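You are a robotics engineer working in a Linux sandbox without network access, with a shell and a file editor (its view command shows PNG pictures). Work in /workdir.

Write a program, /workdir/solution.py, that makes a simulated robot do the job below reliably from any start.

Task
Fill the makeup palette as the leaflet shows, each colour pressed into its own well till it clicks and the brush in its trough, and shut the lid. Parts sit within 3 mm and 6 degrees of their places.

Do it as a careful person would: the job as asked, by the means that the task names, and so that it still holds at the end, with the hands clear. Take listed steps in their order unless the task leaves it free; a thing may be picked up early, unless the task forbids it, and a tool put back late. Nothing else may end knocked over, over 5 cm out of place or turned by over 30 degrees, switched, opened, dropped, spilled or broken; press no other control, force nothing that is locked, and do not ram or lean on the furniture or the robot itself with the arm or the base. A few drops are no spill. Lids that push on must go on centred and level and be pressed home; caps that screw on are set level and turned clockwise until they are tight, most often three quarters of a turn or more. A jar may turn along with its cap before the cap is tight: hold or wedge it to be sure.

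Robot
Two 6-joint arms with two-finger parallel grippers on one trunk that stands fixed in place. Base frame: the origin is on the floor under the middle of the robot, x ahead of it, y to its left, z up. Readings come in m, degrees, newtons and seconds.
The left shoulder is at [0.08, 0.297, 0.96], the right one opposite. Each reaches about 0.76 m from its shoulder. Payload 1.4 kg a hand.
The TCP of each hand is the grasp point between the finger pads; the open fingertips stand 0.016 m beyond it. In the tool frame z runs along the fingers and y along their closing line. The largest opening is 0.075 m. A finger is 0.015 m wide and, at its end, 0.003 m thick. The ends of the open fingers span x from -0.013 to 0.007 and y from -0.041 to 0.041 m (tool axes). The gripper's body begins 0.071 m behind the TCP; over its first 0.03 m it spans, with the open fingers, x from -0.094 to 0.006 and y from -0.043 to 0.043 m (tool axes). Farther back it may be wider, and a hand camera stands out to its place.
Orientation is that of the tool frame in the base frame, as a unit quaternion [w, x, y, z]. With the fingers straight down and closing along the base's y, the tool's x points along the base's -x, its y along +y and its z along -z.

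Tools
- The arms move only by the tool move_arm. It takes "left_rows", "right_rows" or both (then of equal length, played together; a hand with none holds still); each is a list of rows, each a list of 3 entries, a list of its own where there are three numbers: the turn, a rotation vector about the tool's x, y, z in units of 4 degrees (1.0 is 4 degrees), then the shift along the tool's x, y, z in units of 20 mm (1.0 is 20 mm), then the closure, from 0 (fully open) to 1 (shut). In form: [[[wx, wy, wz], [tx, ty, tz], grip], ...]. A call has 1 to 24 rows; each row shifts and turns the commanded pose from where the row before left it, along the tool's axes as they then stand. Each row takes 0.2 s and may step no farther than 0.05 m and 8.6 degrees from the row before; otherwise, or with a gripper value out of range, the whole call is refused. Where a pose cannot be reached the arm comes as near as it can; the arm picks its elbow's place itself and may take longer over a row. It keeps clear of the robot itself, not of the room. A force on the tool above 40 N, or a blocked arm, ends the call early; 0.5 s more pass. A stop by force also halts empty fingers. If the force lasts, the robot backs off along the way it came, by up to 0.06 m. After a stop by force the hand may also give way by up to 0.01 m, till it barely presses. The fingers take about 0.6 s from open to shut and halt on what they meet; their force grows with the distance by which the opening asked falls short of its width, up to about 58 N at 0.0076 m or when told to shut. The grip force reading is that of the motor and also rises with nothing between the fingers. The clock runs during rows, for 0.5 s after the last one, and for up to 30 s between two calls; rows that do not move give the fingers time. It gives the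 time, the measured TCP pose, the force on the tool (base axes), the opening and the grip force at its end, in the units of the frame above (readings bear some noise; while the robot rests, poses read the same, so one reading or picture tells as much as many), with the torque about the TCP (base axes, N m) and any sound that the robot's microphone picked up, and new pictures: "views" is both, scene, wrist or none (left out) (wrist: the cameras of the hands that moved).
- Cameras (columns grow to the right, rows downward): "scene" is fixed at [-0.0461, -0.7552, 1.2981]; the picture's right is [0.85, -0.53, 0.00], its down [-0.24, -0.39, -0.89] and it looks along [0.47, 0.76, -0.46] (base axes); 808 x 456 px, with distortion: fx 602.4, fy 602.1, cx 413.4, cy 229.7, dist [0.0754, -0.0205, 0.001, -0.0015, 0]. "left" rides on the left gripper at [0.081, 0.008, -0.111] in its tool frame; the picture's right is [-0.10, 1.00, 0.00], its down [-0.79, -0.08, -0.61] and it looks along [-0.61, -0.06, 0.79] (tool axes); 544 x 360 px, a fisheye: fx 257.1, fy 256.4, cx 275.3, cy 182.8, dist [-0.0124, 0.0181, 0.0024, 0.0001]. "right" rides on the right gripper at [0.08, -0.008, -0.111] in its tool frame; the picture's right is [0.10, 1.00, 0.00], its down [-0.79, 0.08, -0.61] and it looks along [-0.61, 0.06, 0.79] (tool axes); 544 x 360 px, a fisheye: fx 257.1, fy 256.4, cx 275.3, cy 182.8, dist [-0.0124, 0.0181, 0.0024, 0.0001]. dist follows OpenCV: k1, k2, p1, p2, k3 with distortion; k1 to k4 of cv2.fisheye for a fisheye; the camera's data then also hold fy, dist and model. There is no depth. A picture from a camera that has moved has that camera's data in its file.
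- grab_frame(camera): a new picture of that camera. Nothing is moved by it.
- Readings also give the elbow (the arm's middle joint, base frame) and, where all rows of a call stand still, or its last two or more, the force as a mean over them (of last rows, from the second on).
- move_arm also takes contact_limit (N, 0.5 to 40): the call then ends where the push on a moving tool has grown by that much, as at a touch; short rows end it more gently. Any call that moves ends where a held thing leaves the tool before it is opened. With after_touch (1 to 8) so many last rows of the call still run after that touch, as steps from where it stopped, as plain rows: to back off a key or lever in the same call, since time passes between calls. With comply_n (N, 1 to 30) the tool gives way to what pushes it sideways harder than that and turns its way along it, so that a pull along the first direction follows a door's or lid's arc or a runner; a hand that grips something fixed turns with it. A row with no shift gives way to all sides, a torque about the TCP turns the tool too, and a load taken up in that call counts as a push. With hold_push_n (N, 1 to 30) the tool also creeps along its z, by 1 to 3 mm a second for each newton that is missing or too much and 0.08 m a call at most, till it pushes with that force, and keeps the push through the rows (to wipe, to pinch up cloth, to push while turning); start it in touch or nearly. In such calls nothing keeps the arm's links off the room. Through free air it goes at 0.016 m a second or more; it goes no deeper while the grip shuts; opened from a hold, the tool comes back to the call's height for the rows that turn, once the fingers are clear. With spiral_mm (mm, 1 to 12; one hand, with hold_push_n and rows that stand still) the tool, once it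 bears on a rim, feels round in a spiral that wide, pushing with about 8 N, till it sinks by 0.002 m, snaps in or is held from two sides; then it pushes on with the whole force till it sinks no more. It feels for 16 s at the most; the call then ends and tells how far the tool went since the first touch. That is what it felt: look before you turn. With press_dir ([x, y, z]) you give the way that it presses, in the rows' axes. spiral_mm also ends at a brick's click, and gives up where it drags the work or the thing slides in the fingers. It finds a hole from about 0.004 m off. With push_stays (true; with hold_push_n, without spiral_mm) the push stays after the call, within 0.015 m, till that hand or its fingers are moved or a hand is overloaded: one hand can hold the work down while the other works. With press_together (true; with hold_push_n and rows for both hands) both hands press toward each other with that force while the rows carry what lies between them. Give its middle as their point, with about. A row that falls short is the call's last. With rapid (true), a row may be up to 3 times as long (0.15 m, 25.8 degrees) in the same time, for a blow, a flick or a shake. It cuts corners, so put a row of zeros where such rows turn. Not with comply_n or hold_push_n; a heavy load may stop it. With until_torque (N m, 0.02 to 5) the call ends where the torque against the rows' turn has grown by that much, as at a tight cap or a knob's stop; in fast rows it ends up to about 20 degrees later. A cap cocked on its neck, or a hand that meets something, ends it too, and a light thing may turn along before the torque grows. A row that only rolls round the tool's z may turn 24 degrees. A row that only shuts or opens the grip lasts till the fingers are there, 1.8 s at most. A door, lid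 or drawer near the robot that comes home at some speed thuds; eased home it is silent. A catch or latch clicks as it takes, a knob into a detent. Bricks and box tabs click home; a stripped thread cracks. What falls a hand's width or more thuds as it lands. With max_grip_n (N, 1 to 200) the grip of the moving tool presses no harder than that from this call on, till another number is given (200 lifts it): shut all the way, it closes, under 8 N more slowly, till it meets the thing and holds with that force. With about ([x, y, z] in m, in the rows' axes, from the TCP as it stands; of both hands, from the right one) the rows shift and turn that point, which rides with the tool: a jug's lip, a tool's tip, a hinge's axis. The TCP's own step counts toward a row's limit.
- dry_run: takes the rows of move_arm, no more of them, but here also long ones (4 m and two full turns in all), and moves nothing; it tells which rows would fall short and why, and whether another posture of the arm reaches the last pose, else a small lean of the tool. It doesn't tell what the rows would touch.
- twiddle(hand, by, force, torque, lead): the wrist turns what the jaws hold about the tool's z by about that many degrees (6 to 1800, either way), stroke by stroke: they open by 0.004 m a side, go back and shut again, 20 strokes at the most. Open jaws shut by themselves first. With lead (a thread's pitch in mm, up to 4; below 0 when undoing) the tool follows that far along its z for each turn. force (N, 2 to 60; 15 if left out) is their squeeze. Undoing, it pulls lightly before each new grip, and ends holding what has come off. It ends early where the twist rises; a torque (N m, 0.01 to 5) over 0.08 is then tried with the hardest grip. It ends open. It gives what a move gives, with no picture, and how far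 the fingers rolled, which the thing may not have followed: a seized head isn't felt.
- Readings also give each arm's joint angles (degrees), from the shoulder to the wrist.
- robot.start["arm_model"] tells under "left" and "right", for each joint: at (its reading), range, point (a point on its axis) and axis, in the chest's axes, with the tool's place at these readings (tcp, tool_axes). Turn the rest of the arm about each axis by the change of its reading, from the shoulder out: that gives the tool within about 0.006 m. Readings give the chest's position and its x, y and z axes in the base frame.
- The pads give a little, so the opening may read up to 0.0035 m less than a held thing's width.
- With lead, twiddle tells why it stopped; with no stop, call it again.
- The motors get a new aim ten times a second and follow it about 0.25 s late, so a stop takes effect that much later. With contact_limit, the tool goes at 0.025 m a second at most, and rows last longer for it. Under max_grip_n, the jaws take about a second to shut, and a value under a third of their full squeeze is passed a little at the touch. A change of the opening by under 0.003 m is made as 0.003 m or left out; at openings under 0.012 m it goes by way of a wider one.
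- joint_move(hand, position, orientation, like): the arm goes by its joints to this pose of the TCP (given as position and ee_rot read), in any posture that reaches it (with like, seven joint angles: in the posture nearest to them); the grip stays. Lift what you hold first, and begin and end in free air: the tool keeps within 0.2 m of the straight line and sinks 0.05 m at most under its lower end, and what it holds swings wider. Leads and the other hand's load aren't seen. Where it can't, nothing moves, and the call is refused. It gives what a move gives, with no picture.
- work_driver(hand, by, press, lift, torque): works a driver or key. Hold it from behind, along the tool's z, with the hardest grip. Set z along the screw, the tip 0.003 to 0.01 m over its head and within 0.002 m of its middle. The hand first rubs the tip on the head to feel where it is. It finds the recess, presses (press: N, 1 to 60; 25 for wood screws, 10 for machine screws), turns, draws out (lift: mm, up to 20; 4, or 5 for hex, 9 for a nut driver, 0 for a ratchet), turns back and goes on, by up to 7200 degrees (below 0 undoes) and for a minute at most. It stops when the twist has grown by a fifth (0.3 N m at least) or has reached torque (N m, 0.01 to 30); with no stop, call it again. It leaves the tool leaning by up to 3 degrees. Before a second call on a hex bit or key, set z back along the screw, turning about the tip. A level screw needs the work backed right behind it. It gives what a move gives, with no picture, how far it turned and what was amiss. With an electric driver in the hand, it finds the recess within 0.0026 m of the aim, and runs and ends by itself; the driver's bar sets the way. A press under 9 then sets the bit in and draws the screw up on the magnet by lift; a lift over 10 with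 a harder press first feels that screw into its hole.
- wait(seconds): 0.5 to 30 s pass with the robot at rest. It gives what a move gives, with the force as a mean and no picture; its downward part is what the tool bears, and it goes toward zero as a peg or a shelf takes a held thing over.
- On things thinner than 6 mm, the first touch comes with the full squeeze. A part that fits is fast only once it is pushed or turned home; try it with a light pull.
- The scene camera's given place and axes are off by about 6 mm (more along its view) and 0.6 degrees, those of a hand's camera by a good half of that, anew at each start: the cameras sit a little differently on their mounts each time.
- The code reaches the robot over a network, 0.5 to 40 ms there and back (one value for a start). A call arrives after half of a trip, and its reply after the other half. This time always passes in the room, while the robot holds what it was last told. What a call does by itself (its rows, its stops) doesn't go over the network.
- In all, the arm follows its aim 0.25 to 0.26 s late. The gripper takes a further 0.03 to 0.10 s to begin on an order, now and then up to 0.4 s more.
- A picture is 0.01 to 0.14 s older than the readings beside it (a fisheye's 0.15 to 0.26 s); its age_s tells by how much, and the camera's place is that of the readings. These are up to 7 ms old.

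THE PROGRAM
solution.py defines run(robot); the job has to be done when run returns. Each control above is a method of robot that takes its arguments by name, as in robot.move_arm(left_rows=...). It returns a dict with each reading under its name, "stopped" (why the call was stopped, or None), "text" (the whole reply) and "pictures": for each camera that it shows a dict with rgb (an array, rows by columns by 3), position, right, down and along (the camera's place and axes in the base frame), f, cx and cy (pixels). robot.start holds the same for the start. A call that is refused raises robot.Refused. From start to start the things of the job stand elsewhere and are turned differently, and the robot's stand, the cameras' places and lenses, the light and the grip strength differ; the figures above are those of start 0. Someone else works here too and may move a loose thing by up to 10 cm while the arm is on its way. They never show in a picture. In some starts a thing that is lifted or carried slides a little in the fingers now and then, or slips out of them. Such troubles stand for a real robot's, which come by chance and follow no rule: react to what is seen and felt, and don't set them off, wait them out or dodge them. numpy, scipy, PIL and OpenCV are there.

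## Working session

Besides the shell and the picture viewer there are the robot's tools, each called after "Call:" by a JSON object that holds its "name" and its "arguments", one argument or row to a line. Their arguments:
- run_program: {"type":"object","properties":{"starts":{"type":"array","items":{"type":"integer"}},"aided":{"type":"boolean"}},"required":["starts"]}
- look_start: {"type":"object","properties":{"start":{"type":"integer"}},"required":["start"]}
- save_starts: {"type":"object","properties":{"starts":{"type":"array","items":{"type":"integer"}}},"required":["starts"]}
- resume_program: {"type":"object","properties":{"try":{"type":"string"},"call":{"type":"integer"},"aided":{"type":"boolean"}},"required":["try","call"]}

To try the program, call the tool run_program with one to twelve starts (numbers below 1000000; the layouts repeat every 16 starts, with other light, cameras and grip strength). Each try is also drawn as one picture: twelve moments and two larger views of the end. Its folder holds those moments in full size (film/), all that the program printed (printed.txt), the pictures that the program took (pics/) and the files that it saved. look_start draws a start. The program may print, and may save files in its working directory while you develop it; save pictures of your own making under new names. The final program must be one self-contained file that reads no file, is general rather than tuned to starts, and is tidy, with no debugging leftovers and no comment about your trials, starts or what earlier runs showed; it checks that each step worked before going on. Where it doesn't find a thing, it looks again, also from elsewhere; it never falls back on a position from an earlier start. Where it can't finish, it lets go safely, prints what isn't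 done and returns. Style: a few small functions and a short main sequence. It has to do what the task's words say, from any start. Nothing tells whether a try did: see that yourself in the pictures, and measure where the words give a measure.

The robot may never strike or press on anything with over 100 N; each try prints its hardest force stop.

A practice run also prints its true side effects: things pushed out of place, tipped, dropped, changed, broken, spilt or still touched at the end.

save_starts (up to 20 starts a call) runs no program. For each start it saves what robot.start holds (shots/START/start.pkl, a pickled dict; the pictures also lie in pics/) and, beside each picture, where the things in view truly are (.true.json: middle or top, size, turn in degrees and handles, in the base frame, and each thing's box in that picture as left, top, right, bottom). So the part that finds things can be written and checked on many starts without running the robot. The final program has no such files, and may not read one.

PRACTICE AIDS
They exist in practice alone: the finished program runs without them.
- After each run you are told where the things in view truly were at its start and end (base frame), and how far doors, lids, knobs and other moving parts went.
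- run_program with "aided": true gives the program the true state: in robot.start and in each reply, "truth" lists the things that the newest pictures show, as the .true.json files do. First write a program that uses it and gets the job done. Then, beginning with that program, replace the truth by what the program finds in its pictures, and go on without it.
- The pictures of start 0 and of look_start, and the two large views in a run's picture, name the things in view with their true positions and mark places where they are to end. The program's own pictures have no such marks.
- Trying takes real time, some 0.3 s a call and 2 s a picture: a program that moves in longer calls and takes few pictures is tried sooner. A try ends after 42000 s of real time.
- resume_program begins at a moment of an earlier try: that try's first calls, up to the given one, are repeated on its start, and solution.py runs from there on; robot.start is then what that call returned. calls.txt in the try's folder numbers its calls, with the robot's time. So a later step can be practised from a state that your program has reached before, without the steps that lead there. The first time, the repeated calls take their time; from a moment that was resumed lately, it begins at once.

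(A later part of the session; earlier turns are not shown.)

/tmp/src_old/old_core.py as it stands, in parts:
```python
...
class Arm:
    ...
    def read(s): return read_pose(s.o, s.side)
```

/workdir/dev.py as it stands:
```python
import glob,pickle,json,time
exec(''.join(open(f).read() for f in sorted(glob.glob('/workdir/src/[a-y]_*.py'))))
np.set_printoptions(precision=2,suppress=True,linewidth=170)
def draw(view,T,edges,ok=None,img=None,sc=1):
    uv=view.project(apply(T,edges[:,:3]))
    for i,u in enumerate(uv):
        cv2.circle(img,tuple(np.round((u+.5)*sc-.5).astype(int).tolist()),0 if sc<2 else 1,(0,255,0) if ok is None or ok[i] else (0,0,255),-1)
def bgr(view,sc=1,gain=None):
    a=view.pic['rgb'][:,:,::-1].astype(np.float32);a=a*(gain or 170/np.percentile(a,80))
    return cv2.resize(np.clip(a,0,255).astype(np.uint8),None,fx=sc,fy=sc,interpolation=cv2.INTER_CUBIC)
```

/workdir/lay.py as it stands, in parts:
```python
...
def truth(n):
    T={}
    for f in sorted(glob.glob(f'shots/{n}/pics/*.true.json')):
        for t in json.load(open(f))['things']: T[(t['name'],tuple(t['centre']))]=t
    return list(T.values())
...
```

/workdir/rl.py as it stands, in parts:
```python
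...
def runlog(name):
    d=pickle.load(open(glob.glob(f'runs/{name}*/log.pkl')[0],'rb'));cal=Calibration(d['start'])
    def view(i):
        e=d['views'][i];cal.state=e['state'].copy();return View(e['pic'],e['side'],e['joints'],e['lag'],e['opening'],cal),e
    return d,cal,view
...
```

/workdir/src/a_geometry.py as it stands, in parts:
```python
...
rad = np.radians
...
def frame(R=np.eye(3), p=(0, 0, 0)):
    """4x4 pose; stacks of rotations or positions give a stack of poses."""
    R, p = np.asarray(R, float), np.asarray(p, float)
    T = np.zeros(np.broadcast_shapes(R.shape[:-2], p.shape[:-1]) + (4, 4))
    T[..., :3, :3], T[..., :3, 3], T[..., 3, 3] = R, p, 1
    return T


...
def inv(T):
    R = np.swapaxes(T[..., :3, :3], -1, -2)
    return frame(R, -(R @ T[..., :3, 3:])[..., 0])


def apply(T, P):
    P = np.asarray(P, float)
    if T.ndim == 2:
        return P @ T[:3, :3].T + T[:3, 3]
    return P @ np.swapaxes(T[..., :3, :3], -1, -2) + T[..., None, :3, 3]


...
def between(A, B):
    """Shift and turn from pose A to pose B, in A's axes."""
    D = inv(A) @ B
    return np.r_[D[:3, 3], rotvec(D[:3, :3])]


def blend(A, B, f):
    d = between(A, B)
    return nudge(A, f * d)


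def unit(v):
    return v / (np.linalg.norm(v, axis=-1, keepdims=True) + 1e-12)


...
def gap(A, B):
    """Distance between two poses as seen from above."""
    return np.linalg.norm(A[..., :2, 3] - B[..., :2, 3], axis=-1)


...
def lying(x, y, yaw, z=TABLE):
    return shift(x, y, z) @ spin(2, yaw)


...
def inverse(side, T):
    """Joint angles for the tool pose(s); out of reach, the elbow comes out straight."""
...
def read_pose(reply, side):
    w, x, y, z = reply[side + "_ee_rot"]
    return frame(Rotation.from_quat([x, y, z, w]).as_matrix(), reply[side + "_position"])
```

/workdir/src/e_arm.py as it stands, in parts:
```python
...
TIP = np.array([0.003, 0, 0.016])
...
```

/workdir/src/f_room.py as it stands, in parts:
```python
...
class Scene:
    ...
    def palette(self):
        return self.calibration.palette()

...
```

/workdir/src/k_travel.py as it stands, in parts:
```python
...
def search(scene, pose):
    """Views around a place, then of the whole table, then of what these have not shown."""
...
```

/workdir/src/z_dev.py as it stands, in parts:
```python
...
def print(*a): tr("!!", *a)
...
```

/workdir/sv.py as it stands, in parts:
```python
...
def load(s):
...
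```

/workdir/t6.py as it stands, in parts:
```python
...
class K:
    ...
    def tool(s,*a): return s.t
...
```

```bash
cd /workdir && cat lay.py t1.py; cat src/a_geometry.py | sed -n 1,160p
```

```text
from dev import *
def truth(n):
    T={}
    for f in sorted(glob.glob(f'shots/{n}/pics/*.true.json')):
        for t in json.load(open(f))['things']: T[(t['name'],tuple(t['centre']))]=t
    return list(T.values())
if __name__=='__main__':
  ims=[]
  for n in range(16):
    im=np.full((270,400,3),255,np.uint8);px=lambda P:np.round(np.c_[200-np.array(P)[...,1].ravel()*340,290-np.array(P)[...,0].ravel()*340]).astype(np.int32)
    for s in (.3,-.3):
        for r in (.49,.6): cv2.circle(im,tuple(px([.06,s])[0].tolist()),int(r*340),(200,200,200))
    cv2.line(im,*map(tuple,px([[.164,.42],[.164,-.42]]).tolist()),(0,0,0))
    c=0
    for t in truth(n):
        if 'yaw' not in t: continue
        T=lying(*t['centre'][:2],rad(t['yaw']));h=np.array(t['size'])/2
        R=lambda x0,x1,y0,y1:px(apply(T,[[x0,y0,0],[x1,y0,0],[x1,y1,0],[x0,y1,0]]))
        cv2.polylines(im,[R(-h[0],h[0],-h[1],h[1])],True,(0,0,255) if 'blush' in t['name'] else (0,0,0))
        c+='pan' in t['name'] or 'brush' in t['name']
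        if t['name']=='makeup palette': cv2.polylines(im,[R(-.12,.12,.075,.15)],True,(255,0,0))
    cv2.putText(im,f'{n} ({c})',(3,262),0,.5,(0,0,0));ims.append(im)
  cv2.imwrite('v/a.png',np.vstack([np.hstack(ims[i:i+4]) for i in range(0,16,4)]))
from lay import *
import sys
class Cal:
    def __init__(s,P): s.P=P
    def palette(s): return s.P
    def joints(s,side,T): return inverse(side,T)
LEAF={3:(.64,.33),5:(.80,.3),6:(.72,.33),7:(.78,.2),8:(.72,.33),12:(.7,.35),14:(.76,.25)}
def world(n,rng):
    sq=[];ro=[];br=[];leaf=None
    for t in truth(n):
        if 'yaw' not in t: continue
        T=lying(*t['centre'][:2],rad(t['yaw']))
        if t['name']=='makeup palette': P=T
        elif 'leaflet' in t['name']: leaf=standing(*apply(T,(0,-.0965,0))[:2],heading(T))
        else: {'eye':sq,'blu':ro,'pal':br}[t['name'][:3]].append(T)
    S=Scene(Cal(P),{});S.leaflet=leaf if leaf is not None else standing(LEAF[n][0]-.09,LEAF[n][1],rad(-90))
    L=[sq[i] for i in rng.permutation(8)]+[ro[i] for i in rng.permutation(4)]+br
    S.things=[Thing(s,T,None) for s,T in zip(SHAPES,L)];S.map_ground();return S
def pp(P): return '(%.2f,%.2f,%.0f)'%(P[0,3],P[1,3],np.degrees(heading(P)))
if __name__=='__main__':
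  for n in map(int,sys.argv[1:]):
    rng=np.random.default_rng(n);S=world(n,rng);out=[];t0=time.time()
    for k,th in enumerate(S.things):
        for it in range(7):
            tk,st=grip_costs(S,th,th.pose,S.palette),setting_costs(S,k,S.palette);d=match(th.shape,tk,st)
            if it<4 and worth_dragging(S,k) and (pl:=plan_drag(S,rng)):
                for j in pl[3]:
                    r=plan_relay(S,j,pl[0],rng);out.append('c%d:%.1f'%(j,r[0]))
                    if r[1] is not None: S.things[j].pose=r[1]
                S.calibration.P=pl[0][-1];out.append('DRAG'+pl[1][0]+pp(S.palette));continue
            if d[0]>tk.min()+st.min()+.8:
                r=plan_relay(S,k,[S.palette],rng)
                if r[0]<d[0]: th.pose=r[1];out.append('r');continue
            out.append('%s%d:%.1f'%(d[1][0].upper(),np.degrees(TILTS[d[4]]).round(),d[0]));break
        else: out.append('STUCK')
        th.seated=True
    c=plan_closing(S,S.palette)
    print(n,*out,'lid %.1f'%c[0],'%.0fs'%(time.time()-t0),flush=True)
"""Fill a makeup palette as its leaflet shows, then shut the lid."""
import itertools

import cv2
import numpy as np
from scipy.optimize import linear_sum_assignment
from scipy.sparse.csgraph import dijkstra
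from scipy.spatial.transform import Rotation

rad = np.radians

# ---------------------------------------------------------------- frames

def turn(v):
    return Rotation.from_rotvec(v).as_matrix()


def rotvec(R):
    return Rotation.from_matrix(R).as_rotvec()


def frame(R=np.eye(3), p=(0, 0, 0)):
    """4x4 pose; stacks of rotations or positions give a stack of poses."""
    R, p = np.asarray(R, float), np.asarray(p, float)
    T = np.zeros(np.broadcast_shapes(R.shape[:-2], p.shape[:-1]) + (4, 4))
    T[..., :3, :3], T[..., :3, 3], T[..., 3, 3] = R, p, 1
    return T


def shift(x=0.0, y=0.0, z=0.0):
    return frame(p=(x, y, z))


def spin(axis, angle):
    """Pose(s) turned about the x, y or z axis (0, 1, 2)."""
    angle = np.asarray(angle, float)
    T = np.tile(np.eye(4), angle.shape + (1, 1))
    i, j = (axis + 1) % 3, (axis + 2) % 3
    T[..., i, i] = T[..., j, j] = np.cos(angle)
    T[..., j, i], T[..., i, j] = np.sin(angle), -np.sin(angle)
    return T


def inv(T):
    R = np.swapaxes(T[..., :3, :3], -1, -2)
    return frame(R, -(R @ T[..., :3, 3:])[..., 0])


def apply(T, P):
    P = np.asarray(P, float)
    if T.ndim == 2:
        return P @ T[:3, :3].T + T[:3, 3]
    return P @ np.swapaxes(T[..., :3, :3], -1, -2) + T[..., None, :3, 3]


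def nudge(T, d):
    return T @ frame(turn(d[3:]), d[:3])


def between(A, B):
    """Shift and turn from pose A to pose B, in A's axes."""
    D = inv(A) @ B
    return np.r_[D[:3, 3], rotvec(D[:3, :3])]


def blend(A, B, f):
    d = between(A, B)
    return nudge(A, f * d)


def unit(v):
    return v / (np.linalg.norm(v, axis=-1, keepdims=True) + 1e-12)


def wrap(angle, period=2 * np.pi):
    return (angle + period / 2) % period - period / 2


def heading(T):
    return np.arctan2(T[..., 1, 0], T[..., 0, 0])


def gap(A, B):
    """Distance between two poses as seen from above."""
    return np.linalg.norm(A[..., :2, 3] - B[..., :2, 3], axis=-1)


TABLE = 0.74
DOWN = np.diag([-1.0, 1, -1, 1])


def lying(x, y, yaw, z=TABLE):
    return shift(x, y, z) @ spin(2, yaw)


def levelled(T, z=TABLE):
    return lying(T[0, 3], T[1, 3], heading(T), z)


def pointing(yaw, tilt):
    """Tool axes with the fingers down, leaning by tilt toward the heading yaw."""
    return spin(2, yaw) @ spin(1, -np.asarray(tilt)) @ DOWN


# ---------------------------------------------------------------- the arms' kinematics

SIDES = ("left", "right")
SHOULDER = {"left": np.array([0.06, 0.3, 0.96]), "right": np.array([0.06, -0.3, 0.96])}
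JOINT_AXES = (2, 1, 1, 1, 0, 2)
JOINT_STEPS = np.array([[0, 0, 0], [0.02, 0, 0], [0, 0, 0.264], [0.245, 0, 0.06], [0, 0, -0.074], [0, 0, 0]])
WRIST_TO_TOOL = shift(-0.044, 0, -0.1663) @ DOWN
JOINT_LOW, JOINT_HIGH = rad([-100, -80, -63, -172, -78, -112]), rad([100, 112, 80, -4, 78, 112])


def links(side, q):
    """Frames of the six joints and of the tool."""
    T, out = frame(p=SHOULDER[side]), []
    for j, (axis, step) in enumerate(zip(JOINT_AXES, JOINT_STEPS)):
        T = T @ frame(p=step) @ spin(axis, q[..., j])
        out.append(T)
    return out + [T @ WRIST_TO_TOOL]


def sweeps(joints, point):
    """Velocity of a point of the hand for each joint's turn."""
    return np.stack([np.cross(T[..., :3, axis], point - T[..., :3, 3]) for T, axis in zip(joints, JOINT_AXES)], -2)


def forward(side, q):
    return links(side, q)[-1]


def inverse(side, T):
    """Joint angles for the tool pose(s); out of reach, the elbow comes out straight."""
    W = T @ inv(WRIST_TO_TOOL)
    w = W[..., :3, 3] - SHOULDER[side]
    swing = np.arctan2(w[..., 1], w[..., 0])
    R = spin(2, -swing) @ W
    pitch = np.arctan2(R[..., 0, 2], R[..., 2, 2])
    r = np.hypot(w[..., 0], w[..., 1]) + 0.074 * np.sin(pitch) - 0.02
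    h = w[..., 2] + 0.074 * np.cos(pitch)
    upper, fore = 0.264, np.hypot(0.245, 0.06)
    bend = np.arccos(np.clip((r * r + h * h - upper ** 2 - fore ** 2) / (2 * upper * fore), -1, 1))
    lift = np.arctan2(r, h) - np.arctan2(fore * np.sin(bend), upper + fore * np.cos(bend))
    elbow = bend - np.arctan2(0.245, 0.06)
    return np.stack([swing, lift, elbow, pitch - lift - elbow, -np.arcsin(np.clip(R[..., 1, 2], -1, 1)),
                     np.arctan2(R[..., 1, 0], R[..., 1, 1])], -1)


def joint_room(q):
    """Angle left to the nearest end of a joint's range; below 0 the pose is out of reach."""
    return np.minimum(q - JOINT_LOW, JOINT_HIGH - q).min(-1)


def read_pose(reply, side):
    w, x, y, z = reply[side + "_ee_rot"]
    return frame(Rotation.from_quat([x, y, z, w]).as_matrix(), reply[side + "_position"])
```

```bash
cd /workdir && export OMP_NUM_THREADS=1 OPENBLAS_NUM_THREADS=1 && python lay.py && python - <<'E'
from lay import *
for t in truth(5): print(t['name'],t.get('centre'),t.get('yaw'),t.get('size'))
E
ls runs/031_start85 runs/031_start101 | head -30
```

```text
makeup palette [0.638, -0.053, 0.746] 71.0 [0.24, 0.144, 0.012]
palette brush [0.676, -0.26, 0.746] -151.0 [0.11, 0.013, 0.013]
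eye shadow pan [0.518, 0.138, 0.746] -134.0 [0.028, 0.028, 0.013]
eye shadow pan [0.49, 0.279, 0.746] -163.0 [0.028, 0.028, 0.013]
eye shadow pan [0.622, 0.38, 0.746] 137.0 [0.028, 0.028, 0.013]
eye shadow pan [0.448, 0.123, 0.746] -91.0 [0.028, 0.028, 0.013]
eye shadow pan [0.567, 0.258, 0.746] -109.0 [0.028, 0.028, 0.013]
eye shadow pan [0.521, 0.443, 0.746] -137.0 [0.028, 0.028, 0.013]
eye shadow pan [0.437, 0.366, 0.746] -155.0 [0.028, 0.028, 0.013]
eye shadow pan [0.573, 0.313, 0.746] -87.0 [0.028, 0.028, 0.013]
blush pan [0.464, 0.035, 0.746] -19.0 [0.03, 0.03, 0.013]
blush pan [0.411, -0.157, 0.746] 63.0 [0.03, 0.03, 0.013]
blush pan [0.539, -0.354, 0.746] -25.0 [0.03, 0.03, 0.013]
blush pan [0.483, -0.268, 0.746] 171.0 [0.03, 0.03, 0.013]
door lever [0.239, 0.622, 1.021] None None
door [-0.05, 0.622, 0.999] None None
runs/031_start101:
calls.txt
film
film.png
log.pkl
pics
printed.txt
solution.py
trace.txt

runs/031_start85:
calls.txt
film
film.png
log.pkl
pics
printed.txt
solution.py
trace.txt
```

View /workdir/v/a.png

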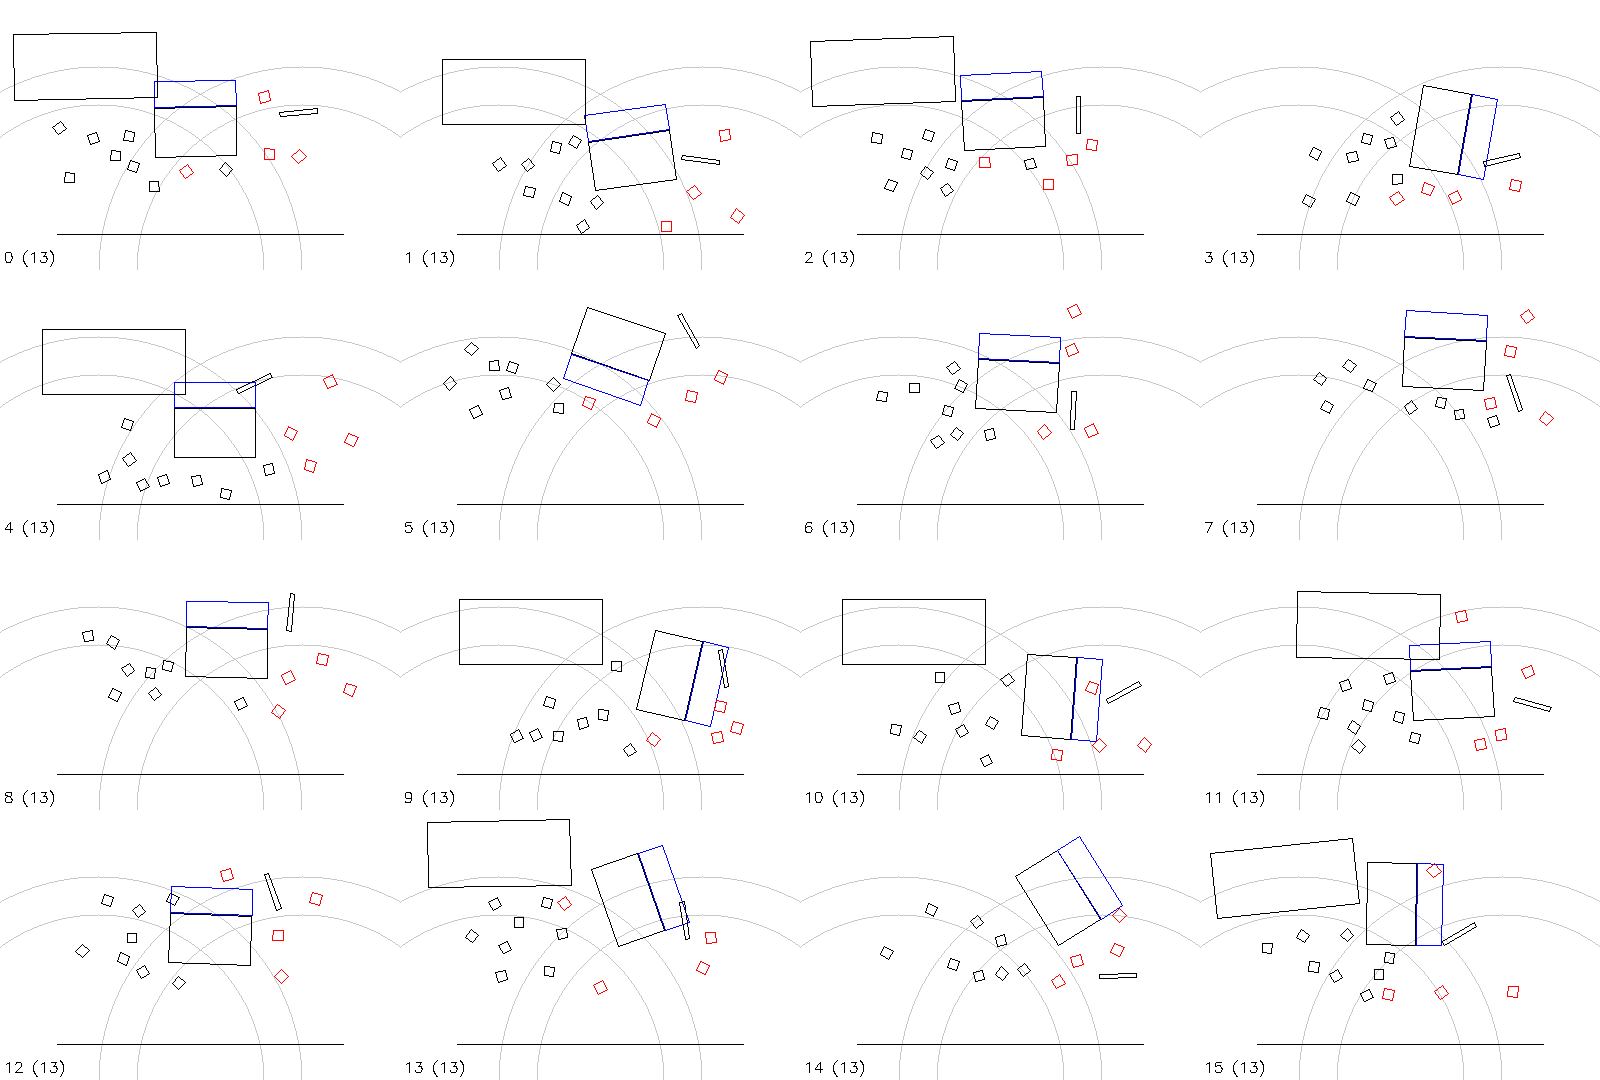

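```bash
cd /workdir && export OMP_NUM_THREADS=1 OPENBLAS_NUM_THREADS=1 && cat > t11.py <<'E'
from rl import *
import re
def tp(o):
    t=[t for t in o.get('truth',[]) if t['name']=='makeup palette']
    return t and lying(*t[0]['centre'][:2],rad(t[0]['yaw']))
def show(name,maxn=2):
    d,cal,view=runlog(name);L=open(glob.glob(f'runs/{name}*/trace.txt')[0]).read().splitlines()
    n=0
    for i,l in enumerate(L):
        if re.search(r' drag [lr]',l):
            side=l.split()[3];a=None
            for m in L[i+1:]:
                if 'touch ->' in m and a is None: a=int(m.split()[1])
                if 'drag ->' in m or '!!' in m: b=int(m.split()[1]);break
            print(name,l[11:]);n+=1
            e=[e for e in d['views'] if e['call']<=a][-1];cal.state=e['state'];P=cal.palette()
            for j in range(a-1,b):
                o=d['log'][j]['o'];q=inverse(side,read_pose(o,side));T=cal.tool(side,q,0*q)
                if j==a-1: H=inv(P)@T;print('  tip in palette',apply(H,TIP)*1000,'closing dir',H[:3,1].round(2)*10,'tilt %.0f'%np.degrees(np.arccos(-T[2,2])),'lean dir',(unit(T[:2,2])*10).round())
                print('  ',j,len(d['log'][j]['kw'].get(side+'_rows',[])),'tip',apply(T,TIP)*1000,'op %.1f'%(o[side+'_opening']*1000),'gf %.0f'%o[side+'_grasp_force'],'F',np.array(o[side+'_contact_force']).round(),str(o['stopped'])[:20] if o['stopped'] else '')
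            if n>=maxn: break
show(sys.argv[1],int(sys.argv[2]))
E
python t11.py 031_start101 2; python t11.py 031_start69 1
```

```text
031_start101 drag right (0.643,-0.051,72) (0.478,-0.059,98)
  tip in palette [-87.75 -28.04   7.47] closing dir [ 0.  10.  -0.2] tilt 49 lean dir [3. 9.]
   389 3 tip [ 642.64 -142.87  747.47] op 43.8 gf 0 F [-12.  -1.   4.] 
   390 1 tip [ 638.42 -141.24  747.47] op 16.2 gf 56 F [-1.  0.  3.] 
   391 4 tip [ 625.25 -146.85  748.82] op 14.5 gf 56 F [16.  2.  0.] 
   392 2 tip [ 628.42 -148.28  749.79] op 14.5 gf 56 F [-12.   1.  -0.] 
   393 1 tip [ 628.41 -146.86  750.  ] op 26.4 gf 0 F [-0. -1.  0.] 
   394 2 tip [ 628.04 -146.02  748.28] op 26.4 gf 0 F [ 4. -1.  4.] 
   395 1 tip [ 627.64 -146.11  747.29] op 14.8 gf 56 F [-3.  0.  6.] 
   396 5 tip [ 601.99 -147.43  748.84] op 15.1 gf 56 F [12.  0.  3.] 
   397 3 tip [ 604.54 -150.55  750.48] op 15.1 gf 56 F [ 1. -0. -1.] 
   398 1 tip [ 604.88 -150.54  750.49] op 27.0 gf 0 F [-3.  0. -0.] 
   399 1 tip [ 604.56 -150.76  749.27] op 27.0 gf 0 F [1. 0. 6.] 
   400 1 tip [ 603.86 -150.34  748.59] op 15.1 gf 57 F [ 1. -1.  6.] 
   401 5 tip [ 573.32 -147.69  750.48] op 15.1 gf 56 F [3. 0. 4.] 
   402 3 tip [ 546.74 -146.16  749.89] op 0.0 gf 44 F [-5. -0.  2.] stopped in row 2 (ri
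   403 5 tip [ 544.66 -146.65  795.43] op 0.0 gf 44 F [ 2. -1. -2.] 
031_start101 drag right (0.577,-0.056,75) (0.479,-0.066,99)
  tip in palette [-45.62 -24.27   7.64] closing dir [ 0. 10. -0.] tilt 33 lean dir [ 3. 10.]
   441 2 tip [ 589.11 -106.53  747.64] op 42.9 gf 0 F [-10.  -3.   4.] 
   442 1 tip [ 587.18 -105.3   747.83] op 14.8 gf 56 F [-4. -2.  4.] 
   443 1 tip [ 588.69 -108.04  748.81] op 14.8 gf 56 F [-0.  0. -2.] 
   444 1 tip [ 588.99 -107.8   748.61] op 26.7 gf 0 F [-8. -0.  1.] 
   445 1 tip [ 588.04 -107.28  747.48] op 26.7 gf 0 F [-1. -1.  5.] 
   446 1 tip [ 587.94 -106.87  747.49] op 14.5 gf 56 F [-6. -1.  6.] 
   447 4 tip [ 576.83 -107.54  748.43] op 14.5 gf 56 F [10.  2.  2.] 
   448 2 tip [ 581.82 -110.14  749.26] op 14.5 gf 56 F [-11.  -0.   1.] 
   449 1 tip [ 581.39 -108.6   749.56] op 26.4 gf 0 F [ 0. -0.  0.] 
   450 1 tip [ 579.71 -107.43  747.93] op 26.4 gf 0 F [-4. -1.  6.] 
   451 1 tip [ 579.68 -107.65  747.72] op 14.5 gf 56 F [-4. -2.  6.] 
   452 5 tip [ 559.04 -109.17  749.23] op 15.1 gf 56 F [12.  1.  3.] 
   453 3 tip [ 564.03 -111.71  750.85] op 14.8 gf 56 F [-3. -1. -1.] 
   454 1 tip [ 562.95 -112.41  750.73] op 27.0 gf 0 F [-4. -1. -0.] 
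   455 1 tip [ 561.48 -113.17  749.1 ] op 26.7 gf 0 F [3. 0. 4.] 
   456 1 tip [ 562.52 -112.86  748.7 ] op 15.1 gf 56 F [-4.  0.  6.] 
   457 5 tip [ 515.5  -110.22  749.69] op 0.0 gf 44 F [ 2. -0.  1.] stopped in row 5 (ri
   458 6 tip [ 508.76 -112.24  795.31] op 0.0 gf 43 F [ 1. -0. -4.] 
031_start69 drag right (0.643,-0.050,73) (0.589,-0.154,17)
  tip in palette [-83.14 -29.91   7.67] closing dir [-0.  10.  -0.2] tilt 50 lean dir [ 3. 10.]
   507 5 tip [ 646.78 -138.15  747.67] op 43.4 gf 0 F [-3.  0.  5.] 
   508 1 tip [ 641.67 -137.08  747.1 ] op 18.2 gf 56 F [-5. -0.  4.] 
   509 5 tip [ 629.62 -152.83  748.18] op 14.6 gf 56 F [8. 3. 2.] 
   510 2 tip [ 629.08 -147.94  749.58] op 14.6 gf 56 F [-10.  -1.   1.] 
   511 1 tip [ 629.28 -148.35  749.97] op 26.6 gf 0 F [-1.  0.  1.] 
   512 1 tip [ 626.27 -148.33  747.68] op 26.4 gf 0 F [ 5. -0.  4.] 
   513 1 tip [ 627.62 -150.27  747.32] op 14.6 gf 56 F [-6.  0.  5.] 
   514 4 tip [ 604.72 -167.44  747.79] op 14.6 gf 56 F [8. 3. 1.] 
   515 2 tip [ 604.22 -162.85  748.82] op 14.4 gf 56 F [-10.  -0.   4.] 
   516 1 tip [ 604.36 -163.54  749.34] op 26.4 gf 0 F [ 0.  0. -0.] 
   517 1 tip [ 603.64 -165.19  747.5 ] op 26.4 gf 0 F [-4.  1.  7.] 
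   518 1 tip [ 603.95 -165.29  747.5 ] op 14.6 gf 57 F [-2. -1.  6.] 
   519 4 tip [ 582.06 -181.77  748.26] op 14.6 gf 56 F [ 9.  4. -0.] 
   520 2 tip [ 581.79 -177.99  749.29] op 14.4 gf 56 F [-5. -2.  3.] 
   521 1 tip [ 581.88 -177.88  749.68] op 26.4 gf 0 F [-0.  1.  0.] 
   522 1 tip [ 580.99 -180.17  747.74] op 26.4 gf 0 F [-6.  1.  7.] 
   523 1 tip [ 581.41 -180.06  748.06] op 14.6 gf 56 F [-3.  0.  6.] 
   524 4 tip [ 559.42 -193.51  748.2 ] op 14.6 gf 56 F [6. 1. 3.] 
   525 2 tip [ 560.09 -188.67  749.68] op 14.6 gf 57 F [-5. -2.  2.] 
   526 1 tip [ 560.3  -189.68  750.17] op 26.4 gf 0 F [-0. -0. -0.] 
   527 1 tip [ 559.07 -190.96  748.3 ] op 26.4 gf 0 F [-1.  0.  7.] 
   528 1 tip [ 559.8  -191.59  748.32] op 14.6 gf 56 F [-4. -2.  7.] 
   529 4 tip [ 538.68 -202.96  748.19] op 14.6 gf 56 F [6. 1. 3.] 
   530 2 tip [ 539.67 -199.05  750.07] op 14.6 gf 55 F [ 1.  0. -2.] 
   531 1 tip [ 539.69 -198.75  749.9 ] op 26.6 gf 0 F [ 0. -0. -1.] 
   532 1 tip [ 538.66 -200.11  748.72] op 26.6 gf 0 F [-2.  0.  6.] 
   533 1 tip [ 538.7  -199.27  749.08] op 14.6 gf 57 F [ 0. -1.  6.] 
   534 5 tip [ 519.14 -209.91  748.67] op 14.9 gf 56 F [5. 2. 3.] 
   535 2 tip [ 520.56 -205.08  750.17] op 14.6 gf 56 F [-4. -2.  2.] 
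   536 1 tip [ 520.47 -205.88  750.48] op 26.6 gf 0 F [-1. -0.  1.] 
   537 6 tip [ 522.95 -205.75  799.28] op 26.6 gf 0 F [-1.  0. -4.] 
   538 1 tip [ 523.05 -205.75  799.28] op 26.6 gf 0 F [ 0.  0. -3.] 
```

```bash
cd /workdir && export OMP_NUM_THREADS=1 OPENBLAS_NUM_THREADS=1 && cat > t12.py <<'E'
from rl import *
import re
rows=[]
for f in sorted(glob.glob('runs/02[3-9]*/trace.txt')+glob.glob('runs/03*/trace.txt')):
    L=open(f).read().splitlines();name=f.split('/')[1]
    if not any(re.search(r' drag [lr]',l) for l in L): continue
    d,cal,view=runlog(name)
    for i,l in enumerate(L):
        if re.search(r' drag [lr]',l):
            side=l.split()[3];a=None;res=None
            for m in L[i+1:]:
                if 'touch ->' in m and a is None: a=int(m.split()[1])
                if 'drag ->' in m or '!!' in m: b=int(m.split()[1]);res=m[11:].strip();break
            if a is None or 'not between' in res: continue
            A,B=[lying(*(lambda v:(v[0],v[1],rad(v[2])))([float(x) for x in s.split(',')])) for s in re.findall(r'\(([^)]*)\)',l)]
            e=[e for e in d['views'] if e['call']<=a][-1];cal.state=e['state'];P=cal.palette()
            o=d['log'][a-1]['o'];q=inverse(side,read_pose(o,side));T=cal.tool(side,q,0*q);H=inv(P)@T
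            m=re.findall(r'\(([^)]*)\)',res) if 'drag ->' in res else None
            E=lying(*(lambda v:(v[0],v[1],rad(v[2])))([float(x) for x in m[0].split(',')])) if m else None
            rows.append(dict(name=name,side=side,A=A,B=B,H=H,E=E,lost='left the' in res or 'stopped' in res))
pickle.dump(rows,open('/tmp/drags.pkl','wb'))
E
python t12.py; cat > t13.py <<'E'
from dev import *
rows=pickle.load(open('/tmp/drags.pkl','rb'));out=[]
for r in rows:
    A,B,H=r['A'],r['B'],r['H'];tip=apply(H,TIP);c=.09;com=np.array([0,.02,0])
    arms=[];fs=[]
    for f in (.1,.5,.9):
        d=between(blend(A,B,f-.05)@frame(p=com),blend(A,B,f+.05)@frame(p=com));v,w=d[:2],d[5];N=np.hypot(np.linalg.norm(v),c*w)
        rr=(tip-com)[:2];arms.append((c*c*w-(rr[0]*v[1]-rr[1]*v[0]))/N);fs.append(np.linalg.norm(v)/N)
    out.append((np.abs(arms).max(),'%s %s lost=%d arm %s f %.1f tilt %.0f tip %s dist %.0f yaw %.0f  miss %s'%(r['name'],r['side'][0],r['lost'],(np.array(arms)*1000).round(),max(fs),np.degrees(np.arccos(-H[2,2])),(tip[:2]*1000).round(),gap(A,B)*1000,np.degrees(between(A,B)[5]),'' if r['E'] is None else (between(B,r['E'])[[0,1,5]]*[1000,1000,57.3]).round())))
for _,s in sorted(out): print(s.replace('_start','_').replace('. ',' '))
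E
python t13.py
```

```text
028_77 r lost=0 arm [-2 -2 -2.] f 1.0 tilt 27 tip [-2 24.] dist 160 yaw -5  miss [-14   2  -1.]
026_60 r lost=0 arm [-2 -2 -3.] f 1.0 tilt 12 tip [  1 -22.] dist 90 yaw -2  miss [-2 19  0.]
026_61 r lost=0 arm [-6 -6 -6.] f 1.0 tilt 27 tip [-4 23.] dist 165 yaw -7  miss [-16   5  -1.]
031_79 l lost=0 arm [-6 -4 -3.] f 1.0 tilt 12 tip [-25 -46.] dist 95 yaw 4  miss [-6 14 -1.]
026_62 r lost=0 arm [ 4  7 10.] f 0.9 tilt 26 tip [ -1 -23.] dist 89 yaw 26  miss [-4  9 -3.]
031_85 r lost=0 arm [-12 -13 -14.] f 1.0 tilt 39 tip [  2 -23.] dist 102 yaw 4  miss [ 7 -5 -1.]
026_63 l lost=0 arm [-17 -11  -1.] f 0.9 tilt 19 tip [ 44 -24.] dist 134 yaw 36  miss [-8 -1  0.]
031_95 l lost=0 arm [-26 -24 -29.] f 0.6 tilt 19 tip [116  17.] dist 43 yaw -52  miss 
023_53 r lost=0 arm [ 7 20 31.] f 0.9 tilt 19 tip [-72 -43.] dist 102 yaw -24  miss [-1 -3 -1.]
026_57 r lost=0 arm [23 28 33.] f 1.0 tilt 12 tip [ 22 -45.] dist 84 yaw 10  miss [ 0 -2 -2.]
031_79 l lost=0 arm [-37 -32 -28.] f 1.0 tilt 19 tip [ 46 -22.] dist 170 yaw 14  miss [-9  8 -1.]
030_73 r lost=0 arm [29 33 37.] f 1.0 tilt 12 tip [ 23 -45.] dist 85 yaw 9  miss [ 5 10 -2.]
030_78 r lost=0 arm [-48 -48 -47.] f 1.0 tilt 26 tip [ -1 -24.] dist 151 yaw -4  miss [-19  -3   4.]
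031_95 l lost=0 arm [-48 -46 -44.] f 1.0 tilt 19 tip [ 47 -24.] dist 177 yaw 8  miss [-10  -1   4.]
023_53 r lost=0 arm [-54 -53 -53.] f 0.8 tilt 48 tip [ 2 18.] dist 96 yaw -40  miss 
023_35 l lost=0 arm [56 46 33.] f 0.9 tilt 12 tip [117 -27.] dist 81 yaw -27  miss [-7  5  1.]
028_76 r lost=0 arm [-55 -56 -57.] f 1.0 tilt 12 tip [  0 -22.] dist 72 yaw -11  miss [-19   5   5.]
029_76 r lost=0 arm [50 56 62.] f 0.8 tilt 12 tip [21  1.] dist 96 yaw 45  miss [ 0 11 -5.]
030_69 r lost=0 arm [-12 -36 -63.] f 0.8 tilt 50 tip [-85 -29.] dist 102 yaw -44  miss [ 8 25 13.]
028_74 r lost=0 arm [-34 -50 -65.] f 0.9 tilt 12 tip [ 24 -41.] dist 128 yaw -43  miss [ 7 -7  2.]
029_67 l lost=0 arm [66 56 44.] f 0.9 tilt 12 tip [116 -24.] dist 91 yaw -21  miss [-8 13 -1.]
029_69 r lost=0 arm [-15 -40 -67.] f 0.8 tilt 49 tip [-89 -28.] dist 100 yaw -43  miss [ 8 21 11.]
028_69 r lost=0 arm [-14 -40 -67.] f 0.8 tilt 50 tip [-86 -30.] dist 105 yaw -45  miss [ 4 18  9.]
026_58 r lost=0 arm [-35 -52 -68.] f 0.9 tilt 12 tip [ 24 -46.] dist 126 yaw -43  miss [-9  3  2.]
026_63 l lost=0 arm [57 63 69.] f 0.9 tilt 12 tip [ 22 -45.] dist 56 yaw 16  miss [ 5 13 -3.]
030_75 r lost=0 arm [67 68 70.] f 1.0 tilt 12 tip [-24 -46.] dist 20 yaw 4  miss [ 9  7 -3.]
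031_92 r lost=0 arm [57 63 70.] f 0.7 tilt 12 tip [22  2.] dist 90 yaw 50  miss [-2  2 -7.]
031_69 r lost=0 arm [-14 -44 -75.] f 0.8 tilt 50 tip [-83 -30.] dist 117 yaw -56  miss [7 4 8.]
029_76 r lost=0 arm [76 75 75.] f 1.0 tilt 12 tip [-24 -44.] dist 110 yaw 7  miss [ 4 -1 -3.]
031_92 r lost=0 arm [76 75 75.] f 1.0 tilt 12 tip [-24 -43.] dist 108 yaw 8  miss [-13  19  -1.]
030_79 l lost=1 arm [-73 -76 -78.] f 1.0 tilt 19 tip [ 46 -24.] dist 118 yaw -16  miss 
029_69 r lost=1 arm [78 54 27.] f 1.0 tilt 26 tip [-69 -46.] dist 222 yaw 42  miss 
030_69 l lost=1 arm [79 75 71.] f 0.6 tilt 19 tip [ 24 -45.] dist 21 yaw 22  miss 
027_60 r lost=0 arm [-80 -78 -73.] f 0.9 tilt 12 tip [ -2 -22.] dist 123 yaw -48  miss 
029_69 r lost=1 arm [80 76 71.] f 0.5 tilt 19 tip [-20 -44.] dist 23 yaw 21  miss 
030_79 l lost=1 arm [-77 -80 -81.] f 0.9 tilt 19 tip [  0 -25.] dist 106 yaw -39  miss 
030_69 r lost=1 arm [83 61 37.] f 1.0 tilt 19 tip [-71 -45.] dist 210 yaw 39  miss 
029_69 r lost=1 arm [84 81 78.] f 0.2 tilt 19 tip [-21 -44.] dist 21 yaw 35  miss 
030_85 r lost=1 arm [85 82 78.] f 1.0 tilt 49 tip [-86 -30.] dist 180 yaw 7  miss 
031_101 r lost=1 arm [87 84 78.] f 0.9 tilt 33 tip [-46 -24.] dist 99 yaw 24  miss 
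028_69 r lost=0 arm [-80 -81 -88.] f 0.2 tilt 5 tip [-71 -46.] dist 30 yaw -75  miss [-20  12  10.]
027_59 r lost=0 arm [85 87 90.] f 0.7 tilt 12 tip [-22 -46.] dist 14 yaw 10  miss [ 9  5 -6.]
027_59 r lost=0 arm [74 82 90.] f 0.7 tilt 12 tip [-23 -45.] dist 44 yaw 32  miss [17  7 -8.]
029_72 r lost=0 arm [73 82 91.] f 0.6 tilt 12 tip [-24 -45.] dist 47 yaw 47  miss [18  4 -9.]
029_69 r lost=0 arm [93 91 89.] f 0.4 tilt 20 tip [-21 -46.] dist 9 yaw 13  miss [ 8 -3 -6.]
027_64 l lost=0 arm [84 89 94.] f 0.5 tilt 12 tip [-23 -45.] dist 25 yaw 32  miss [ 8 -8 -3.]
031_101 r lost=1 arm [94 96 96.] f 0.9 tilt 19 tip [-22 -46.] dist 135 yaw 35  miss 
030_75 r lost=0 arm [83 90 96.] f 0.6 tilt 12 tip [-24 -46.] dist 34 yaw 36  miss [11  3 -8.]
031_101 r lost=1 arm [91 97 97.] f 0.9 tilt 19 tip [-21 -47.] dist 166 yaw 45  miss 
023_55 r lost=0 arm [78 89 98.] f 0.7 tilt 13 tip [ 22 -43.] dist 60 yaw 48  miss [14  3 -6.]
031_85 l lost=0 arm [99 79 57.] f 1.0 tilt 20 tip [115 -33.] dist 164 yaw 30  miss [17  9 -4.]
023_53 r lost=0 arm [-100 -101 -102.] f 0.2 tilt 12 tip [-68 -45.] dist 4 yaw -63  miss [-19  12   7.]
031_69 r lost=0 arm [-102 -101 -100.] f 0.2 tilt 5 tip [-64 -46.] dist 4 yaw -69  miss [ 4 -2  4.]
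023_40 r lost=0 arm [ 94  99 105.] f 0.5 tilt 12 tip [-24 -45.] dist 27 yaw 52  miss [-1 -1 -3.]
027_66 l lost=0 arm [-100 -104 -107.] f 0.5 tilt 12 tip [-22 -47.] dist 19 yaw -27  miss [-14   8   7.]
030_79 l lost=0 arm [ -90  -99 -108.] f 0.8 tilt 19 tip [116  19.] dist 37 yaw -17  miss [ 4 -9  4.]
027_60 r lost=0 arm [ 97 107 108.] f 0.8 tilt 12 tip [-25 -45.] dist 127 yaw 66  miss [ 6  0 -7.]
023_38 r lost=0 arm [ 96 103 109.] f 0.6 tilt 12 tip [ 22 -44.] dist 46 yaw 44  miss [11  5 -5.]
026_54 r lost=0 arm [103 109 112.] f 0.7 tilt 12 tip [ 22 -46.] dist 55 yaw 41  miss [ 8  5 -6.]
029_70 r lost=0 arm [104 109 112.] f 0.7 tilt 12 tip [ 21 -47.] dist 53 yaw 40  miss [ 3  3 -5.]
030_69 r lost=0 arm [112 107 101.] f 0.9 tilt 19 tip [-68 -45.] dist 42 yaw 16  miss [  4 -18  -8.]
029_71 r lost=0 arm [100 108 113.] f 0.6 tilt 12 tip [ 23 -48.] dist 54 yaw 57  miss [-2  7 -1.]
031_85 r lost=1 arm [117 112 105.] f 1.0 tilt 49 tip [-87 -30.] dist 157 yaw 25  miss 
031_101 r lost=1 arm [118 115 108.] f 1.0 tilt 49 tip [-88 -28.] dist 165 yaw 26  miss 
030_69 r lost=0 arm [120 119 118.] f 0.9 tilt 19 tip [-67 -45.] dist 16 yaw 6  miss [  5 -14  -5.]
030_69 r lost=0 arm [126 126 126.] f 0.9 tilt 19 tip [-69 -46.] dist 19 yaw 7  miss [ 10 -17  -7.]
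029_69 r lost=1 arm [123 129 130.] f 0.8 tilt 19 tip [-68 -47.] dist 72 yaw 38  miss 
027_68 r lost=0 arm [131 121 110.] f 0.6 tilt 12 tip [116 -32.] dist 31 yaw 36  miss [13 25 -7.]
```

```bash
cd /workdir && cat dev.py ed.py lint.py build.sh; grep -nE 'Trouble|drag|fill |rescue|notice_on|lies_in|press' runs/031_start101/trace.txt | sed -n 1,200p | cut -c1-170 | awk -F: '$1>330' | head -70
```

```text
import glob,pickle,json,time
exec(''.join(open(f).read() for f in sorted(glob.glob('/workdir/src/[a-y]_*.py'))))
np.set_printoptions(precision=2,suppress=True,linewidth=170)
def draw(view,T,edges,ok=None,img=None,sc=1):
    uv=view.project(apply(T,edges[:,:3]))
    for i,u in enumerate(uv):
        cv2.circle(img,tuple(np.round((u+.5)*sc-.5).astype(int).tolist()),0 if sc<2 else 1,(0,255,0) if ok is None or ok[i] else (0,0,255),-1)
def bgr(view,sc=1,gain=None):
    a=view.pic['rgb'][:,:,::-1].astype(np.float32);a=a*(gain or 170/np.percentile(a,80))
    return cv2.resize(np.clip(a,0,255).astype(np.uint8),None,fx=sc,fy=sc,interpolation=cv2.INTER_CUBIC)
def sub(f,*pairs):
    f='/workdir/src/'+f+'.py';s=open(f).read()
    for a,b in pairs:
        assert s.count(a)==1,(f,a,s.count(a))
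        s=s.replace(a,b)
    open(f,'w').write(s)
def cut(f,a,b,new):
    f='/workdir/src/'+f+'.py';s=open(f).read();i=s.index(a);j=s.index(b,i) if b else len(s);open(f,'w').write(s[:i]+new+s[j:])
import ast,builtins,glob,sys,symtable
src=''.join(open(f).read() for f in sorted(glob.glob('/workdir/src/[a-y]_*.py')));T=ast.parse(src)
F={};M={}
for n in T.body:
    if isinstance(n,ast.FunctionDef): F[n.name]=(n.args,0)
    if isinstance(n,ast.ClassDef):
        for m in n.body:
            if isinstance(m,ast.FunctionDef):
                if m.name=='__init__': F[n.name]=(m.args,1)
                elif not m.decorator_list: M.setdefault(m.name,[]).append((m.args,1))
def ok(c,a,skip):
    if any(isinstance(x,ast.Starred) for x in c.args) or any(k.arg is None for k in c.keywords): return True
    names=[x.arg for x in a.args][skip:];need=names[:len(names)-len(a.defaults)];kw=[k.arg for k in c.keywords]
    return (len(c.args)<=len(names) or a.vararg) and all(n in kw for n in need[len(c.args):]) and (a.kwarg or all(k in names[len(c.args):] for k in kw))
for c in ast.walk(T):
    if isinstance(c,ast.Call):
        S=[F[c.func.id]] if isinstance(c.func,ast.Name) and c.func.id in F else M.get(c.func.attr) if isinstance(c.func,ast.Attribute) else None
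        if S and not any(ok(c,*s) for s in S): print('CALL',c.lineno,ast.unparse(c)[:100])
top=symtable.symtable(src,'s','exec');G={s.get_name() for s in top.get_symbols() if s.is_assigned() or s.is_imported() or s.is_namespace()};used=set()
def walk(t):
    for s in t.get_symbols():
        n=s.get_name()
        if s.is_referenced() and (s.is_global() or t is top):
            used.add(n)
            if n not in G and not hasattr(builtins,n): print('UNDEFINED',n,'in',t.get_name())
        if t is not top and t.get_type()=='function' and s.is_local() and n in F: print('SHADOW',n,'in',t.get_name())
    for c in t.get_children(): walk(c)
walk(top);print('unused:',G-used-{'run'})
A={n.attr for n in ast.walk(T) if isinstance(n,ast.Attribute) and isinstance(n.ctx,ast.Load)}
print('unused attrs:',({n.attr for n in ast.walk(T) if isinstance(n,ast.Attribute) and isinstance(n.ctx,ast.Store)}|set(M))-A)
print('long lines:',[i+1 for i,l in enumerate(src.split('\n')) if len(l)>124],'lines',src.count('\n'))
#!/bin/bash
# usage: build.sh [dev]   (dev adds the logging harness)
cd /workdir; cat src/[a-y]_*.py ${1:+src/z_dev.py} > solution.py; python3 -m py_compile solution.py
332: 630.5 430 !! Trouble: a thing or its well is out of reach
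338: 637.7 433 plan_drag -> ('(0.479,-0.066,99)', 'right', []) cpu 18
339: 637.7 433 drag right (0.577,-0.056,75) (0.479,-0.066,99)
350: 690.3 459 !! Trouble: stopped in row 5 (right hand): the held thing left the tool; the commanded pose is now the measured one
374: 728.7 485 fill 3 1.65 left 39.00
398: 772.1 515 press_home 3
403: 785.2 527  press -> True max F 18.70
424: 823.9 556 fill 4 2.39 right 44.00
457: 890.6 603 press_home 4
462: 903.8 614  press -> True max F 19.50
503: 970.5 666 fill 5 2.44 right 44.00
527:1022.4 704 press_home 5
532:1035.3 715  press -> True max F 18.80
534:1036.6 716 fill 6 3.39 left 48.00
558:1082.5 748 press_home 6
563:1107.7 767  press -> False max F 29.70
568:1112.6 771  lies_in_well -> True
572:1129.4 785  press -> False max F 30.00
577:1136.3 789  lies_in_well -> False
583:1145.5 793  lies_in_well -> False
589:1155.1 797  lies_in_well -> True
590:1155.1 797 !! Trouble: a thing doesn't sit right in its well
596:1161.0 800 notice_on_palette -> True (0.515,-0.059,0) {'name': 'eye shadow pan', 'centre': [0.51, -0.062, 0.756], 'size': [0.028, 0.028, 0.013], 'yaw': 80.0, 'tilt': 
597:1161.0 800 rescue 6
602:1171.2 804  notice_on_palette -> True (0.515,-0.063,0) {'name': 'eye shadow pan', 'centre': [0.51, -0.062, 0.756], 'size': [0.028, 0.028, 0.013], 'yaw': 80.0, 'tilt':
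611:1191.4 820 fill 6 1.67 left 39.00
617:1195.2 823 !! Trouble: the thing has moved
638:1235.3 854 fill 6 1.69 left 39.00
661:1276.5 889 press_home 6
666:1302.2 905  press -> False max F 30.00
671:1307.5 909  lies_in_well -> False
676:1311.2 912  lies_in_well -> False
681:1315.2 915  lies_in_well -> False
682:1315.2 915 !! Trouble: a thing doesn't sit right in its well
688:1319.6 918 notice_on_palette -> True (0.509,-0.050,0) {'name': 'eye shadow pan', 'centre': [0.502, -0.05, 0.754], 'size': [0.028, 0.028, 0.013], 'yaw': -11.0, 'tilt':
689:1319.6 918 rescue 6
693:1324.8 921  notice_on_palette -> True (0.506,-0.050,0) {'name': 'eye shadow pan', 'centre': [0.502, -0.05, 0.754], 'size': [0.028, 0.028, 0.013], 'yaw': -11.0, 'tilt'
701:1340.6 933 plan_drag -> ('(0.469,0.104,89)', 'right', [9]) cpu 12
723:1389.7 959 drag right (0.510,-0.052,81) (0.469,0.104,89)
729:1403.4 968 !! Trouble: the rib is not between the fingers
753:1439.9 992 plan_drag -> ('(0.467,0.102,90)', 'right', []) cpu 7
754:1439.9 992 drag right (0.506,-0.049,81) (0.467,0.102,90)
760:1464.3 1003 !! Trouble: the rib is not between the fingers
784:1499.6 1027 plan_drag -> ('(0.467,0.104,86)', 'right', []) cpu 9
785:1499.6 1027 drag right (0.505,-0.049,81) (0.467,0.104,86)
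791:1524.9 1038 !! Trouble: the rib is not between the fingers
815:1560.0 1062 plan_drag -> ('(0.471,0.107,87)', 'right', []) cpu 10
816:1560.0 1062 drag right (0.505,-0.049,81) (0.471,0.107,87)
822:1584.3 1072 !! Trouble: the rib is not between the fingers
846:1620.2 1096 plan_drag -> ('(0.467,0.106,87)', 'right', []) cpu 9
847:1620.2 1096 drag right (0.506,-0.049,81) (0.467,0.106,87)
853:1645.7 1107 !! Trouble: the rib is not between the fingers
877:1682.0 1131 plan_drag -> ('(0.473,0.109,88)', 'right', []) cpu 9
878:1682.0 1131 drag right (0.506,-0.049,81) (0.473,0.109,88)
884:1706.9 1141 !! Trouble: the rib is not between the fingers
908:1743.4 1165 plan_drag -> ('(0.466,0.105,90)', 'right', []) cpu 8
909:1743.4 1165 drag right (0.507,-0.049,81) (0.466,0.105,90)
915:1769.2 1176 !! Trouble: the rib is not between the fingers
939:1804.5 1200 plan_drag -> ('(0.517,-0.217,122)', 'right', [8, 10, 11, 12]) cpu 13
1009:1930.3 1286 !! Trouble: the fingers are at the wrong height
1010:1931.8 1287 plan_drag -> ('(0.470,0.107,86)', 'right', [11]) cpu 10
1032:1981.5 1315 drag right (0.507,-0.049,81) (0.470,0.107,86)
1038:1994.6 1325 !! Trouble: the rib is not between the fingers
1062:2031.4 1349 plan_drag -> ('(0.469,0.106,91)', 'right', []) cpu 10
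1063:2031.4 1349 drag right (0.506,-0.049,81) (0.469,0.106,91)
1069:2056.5 1359 !! Trouble: the rib is not between the fingers
1093:2093.1 1383 plan_drag -> ('(0.472,0.112,86)', 'right', []) cpu 13
1094:2093.1 1383 drag right (0.506,-0.049,81) (0.472,0.112,86)
1100:2123.1 1394 !! Trouble: the rib is not between the fingers
1124:2159.2 1418 plan_drag -> ('(0.468,0.105,89)', 'right', []) cpu 14
```

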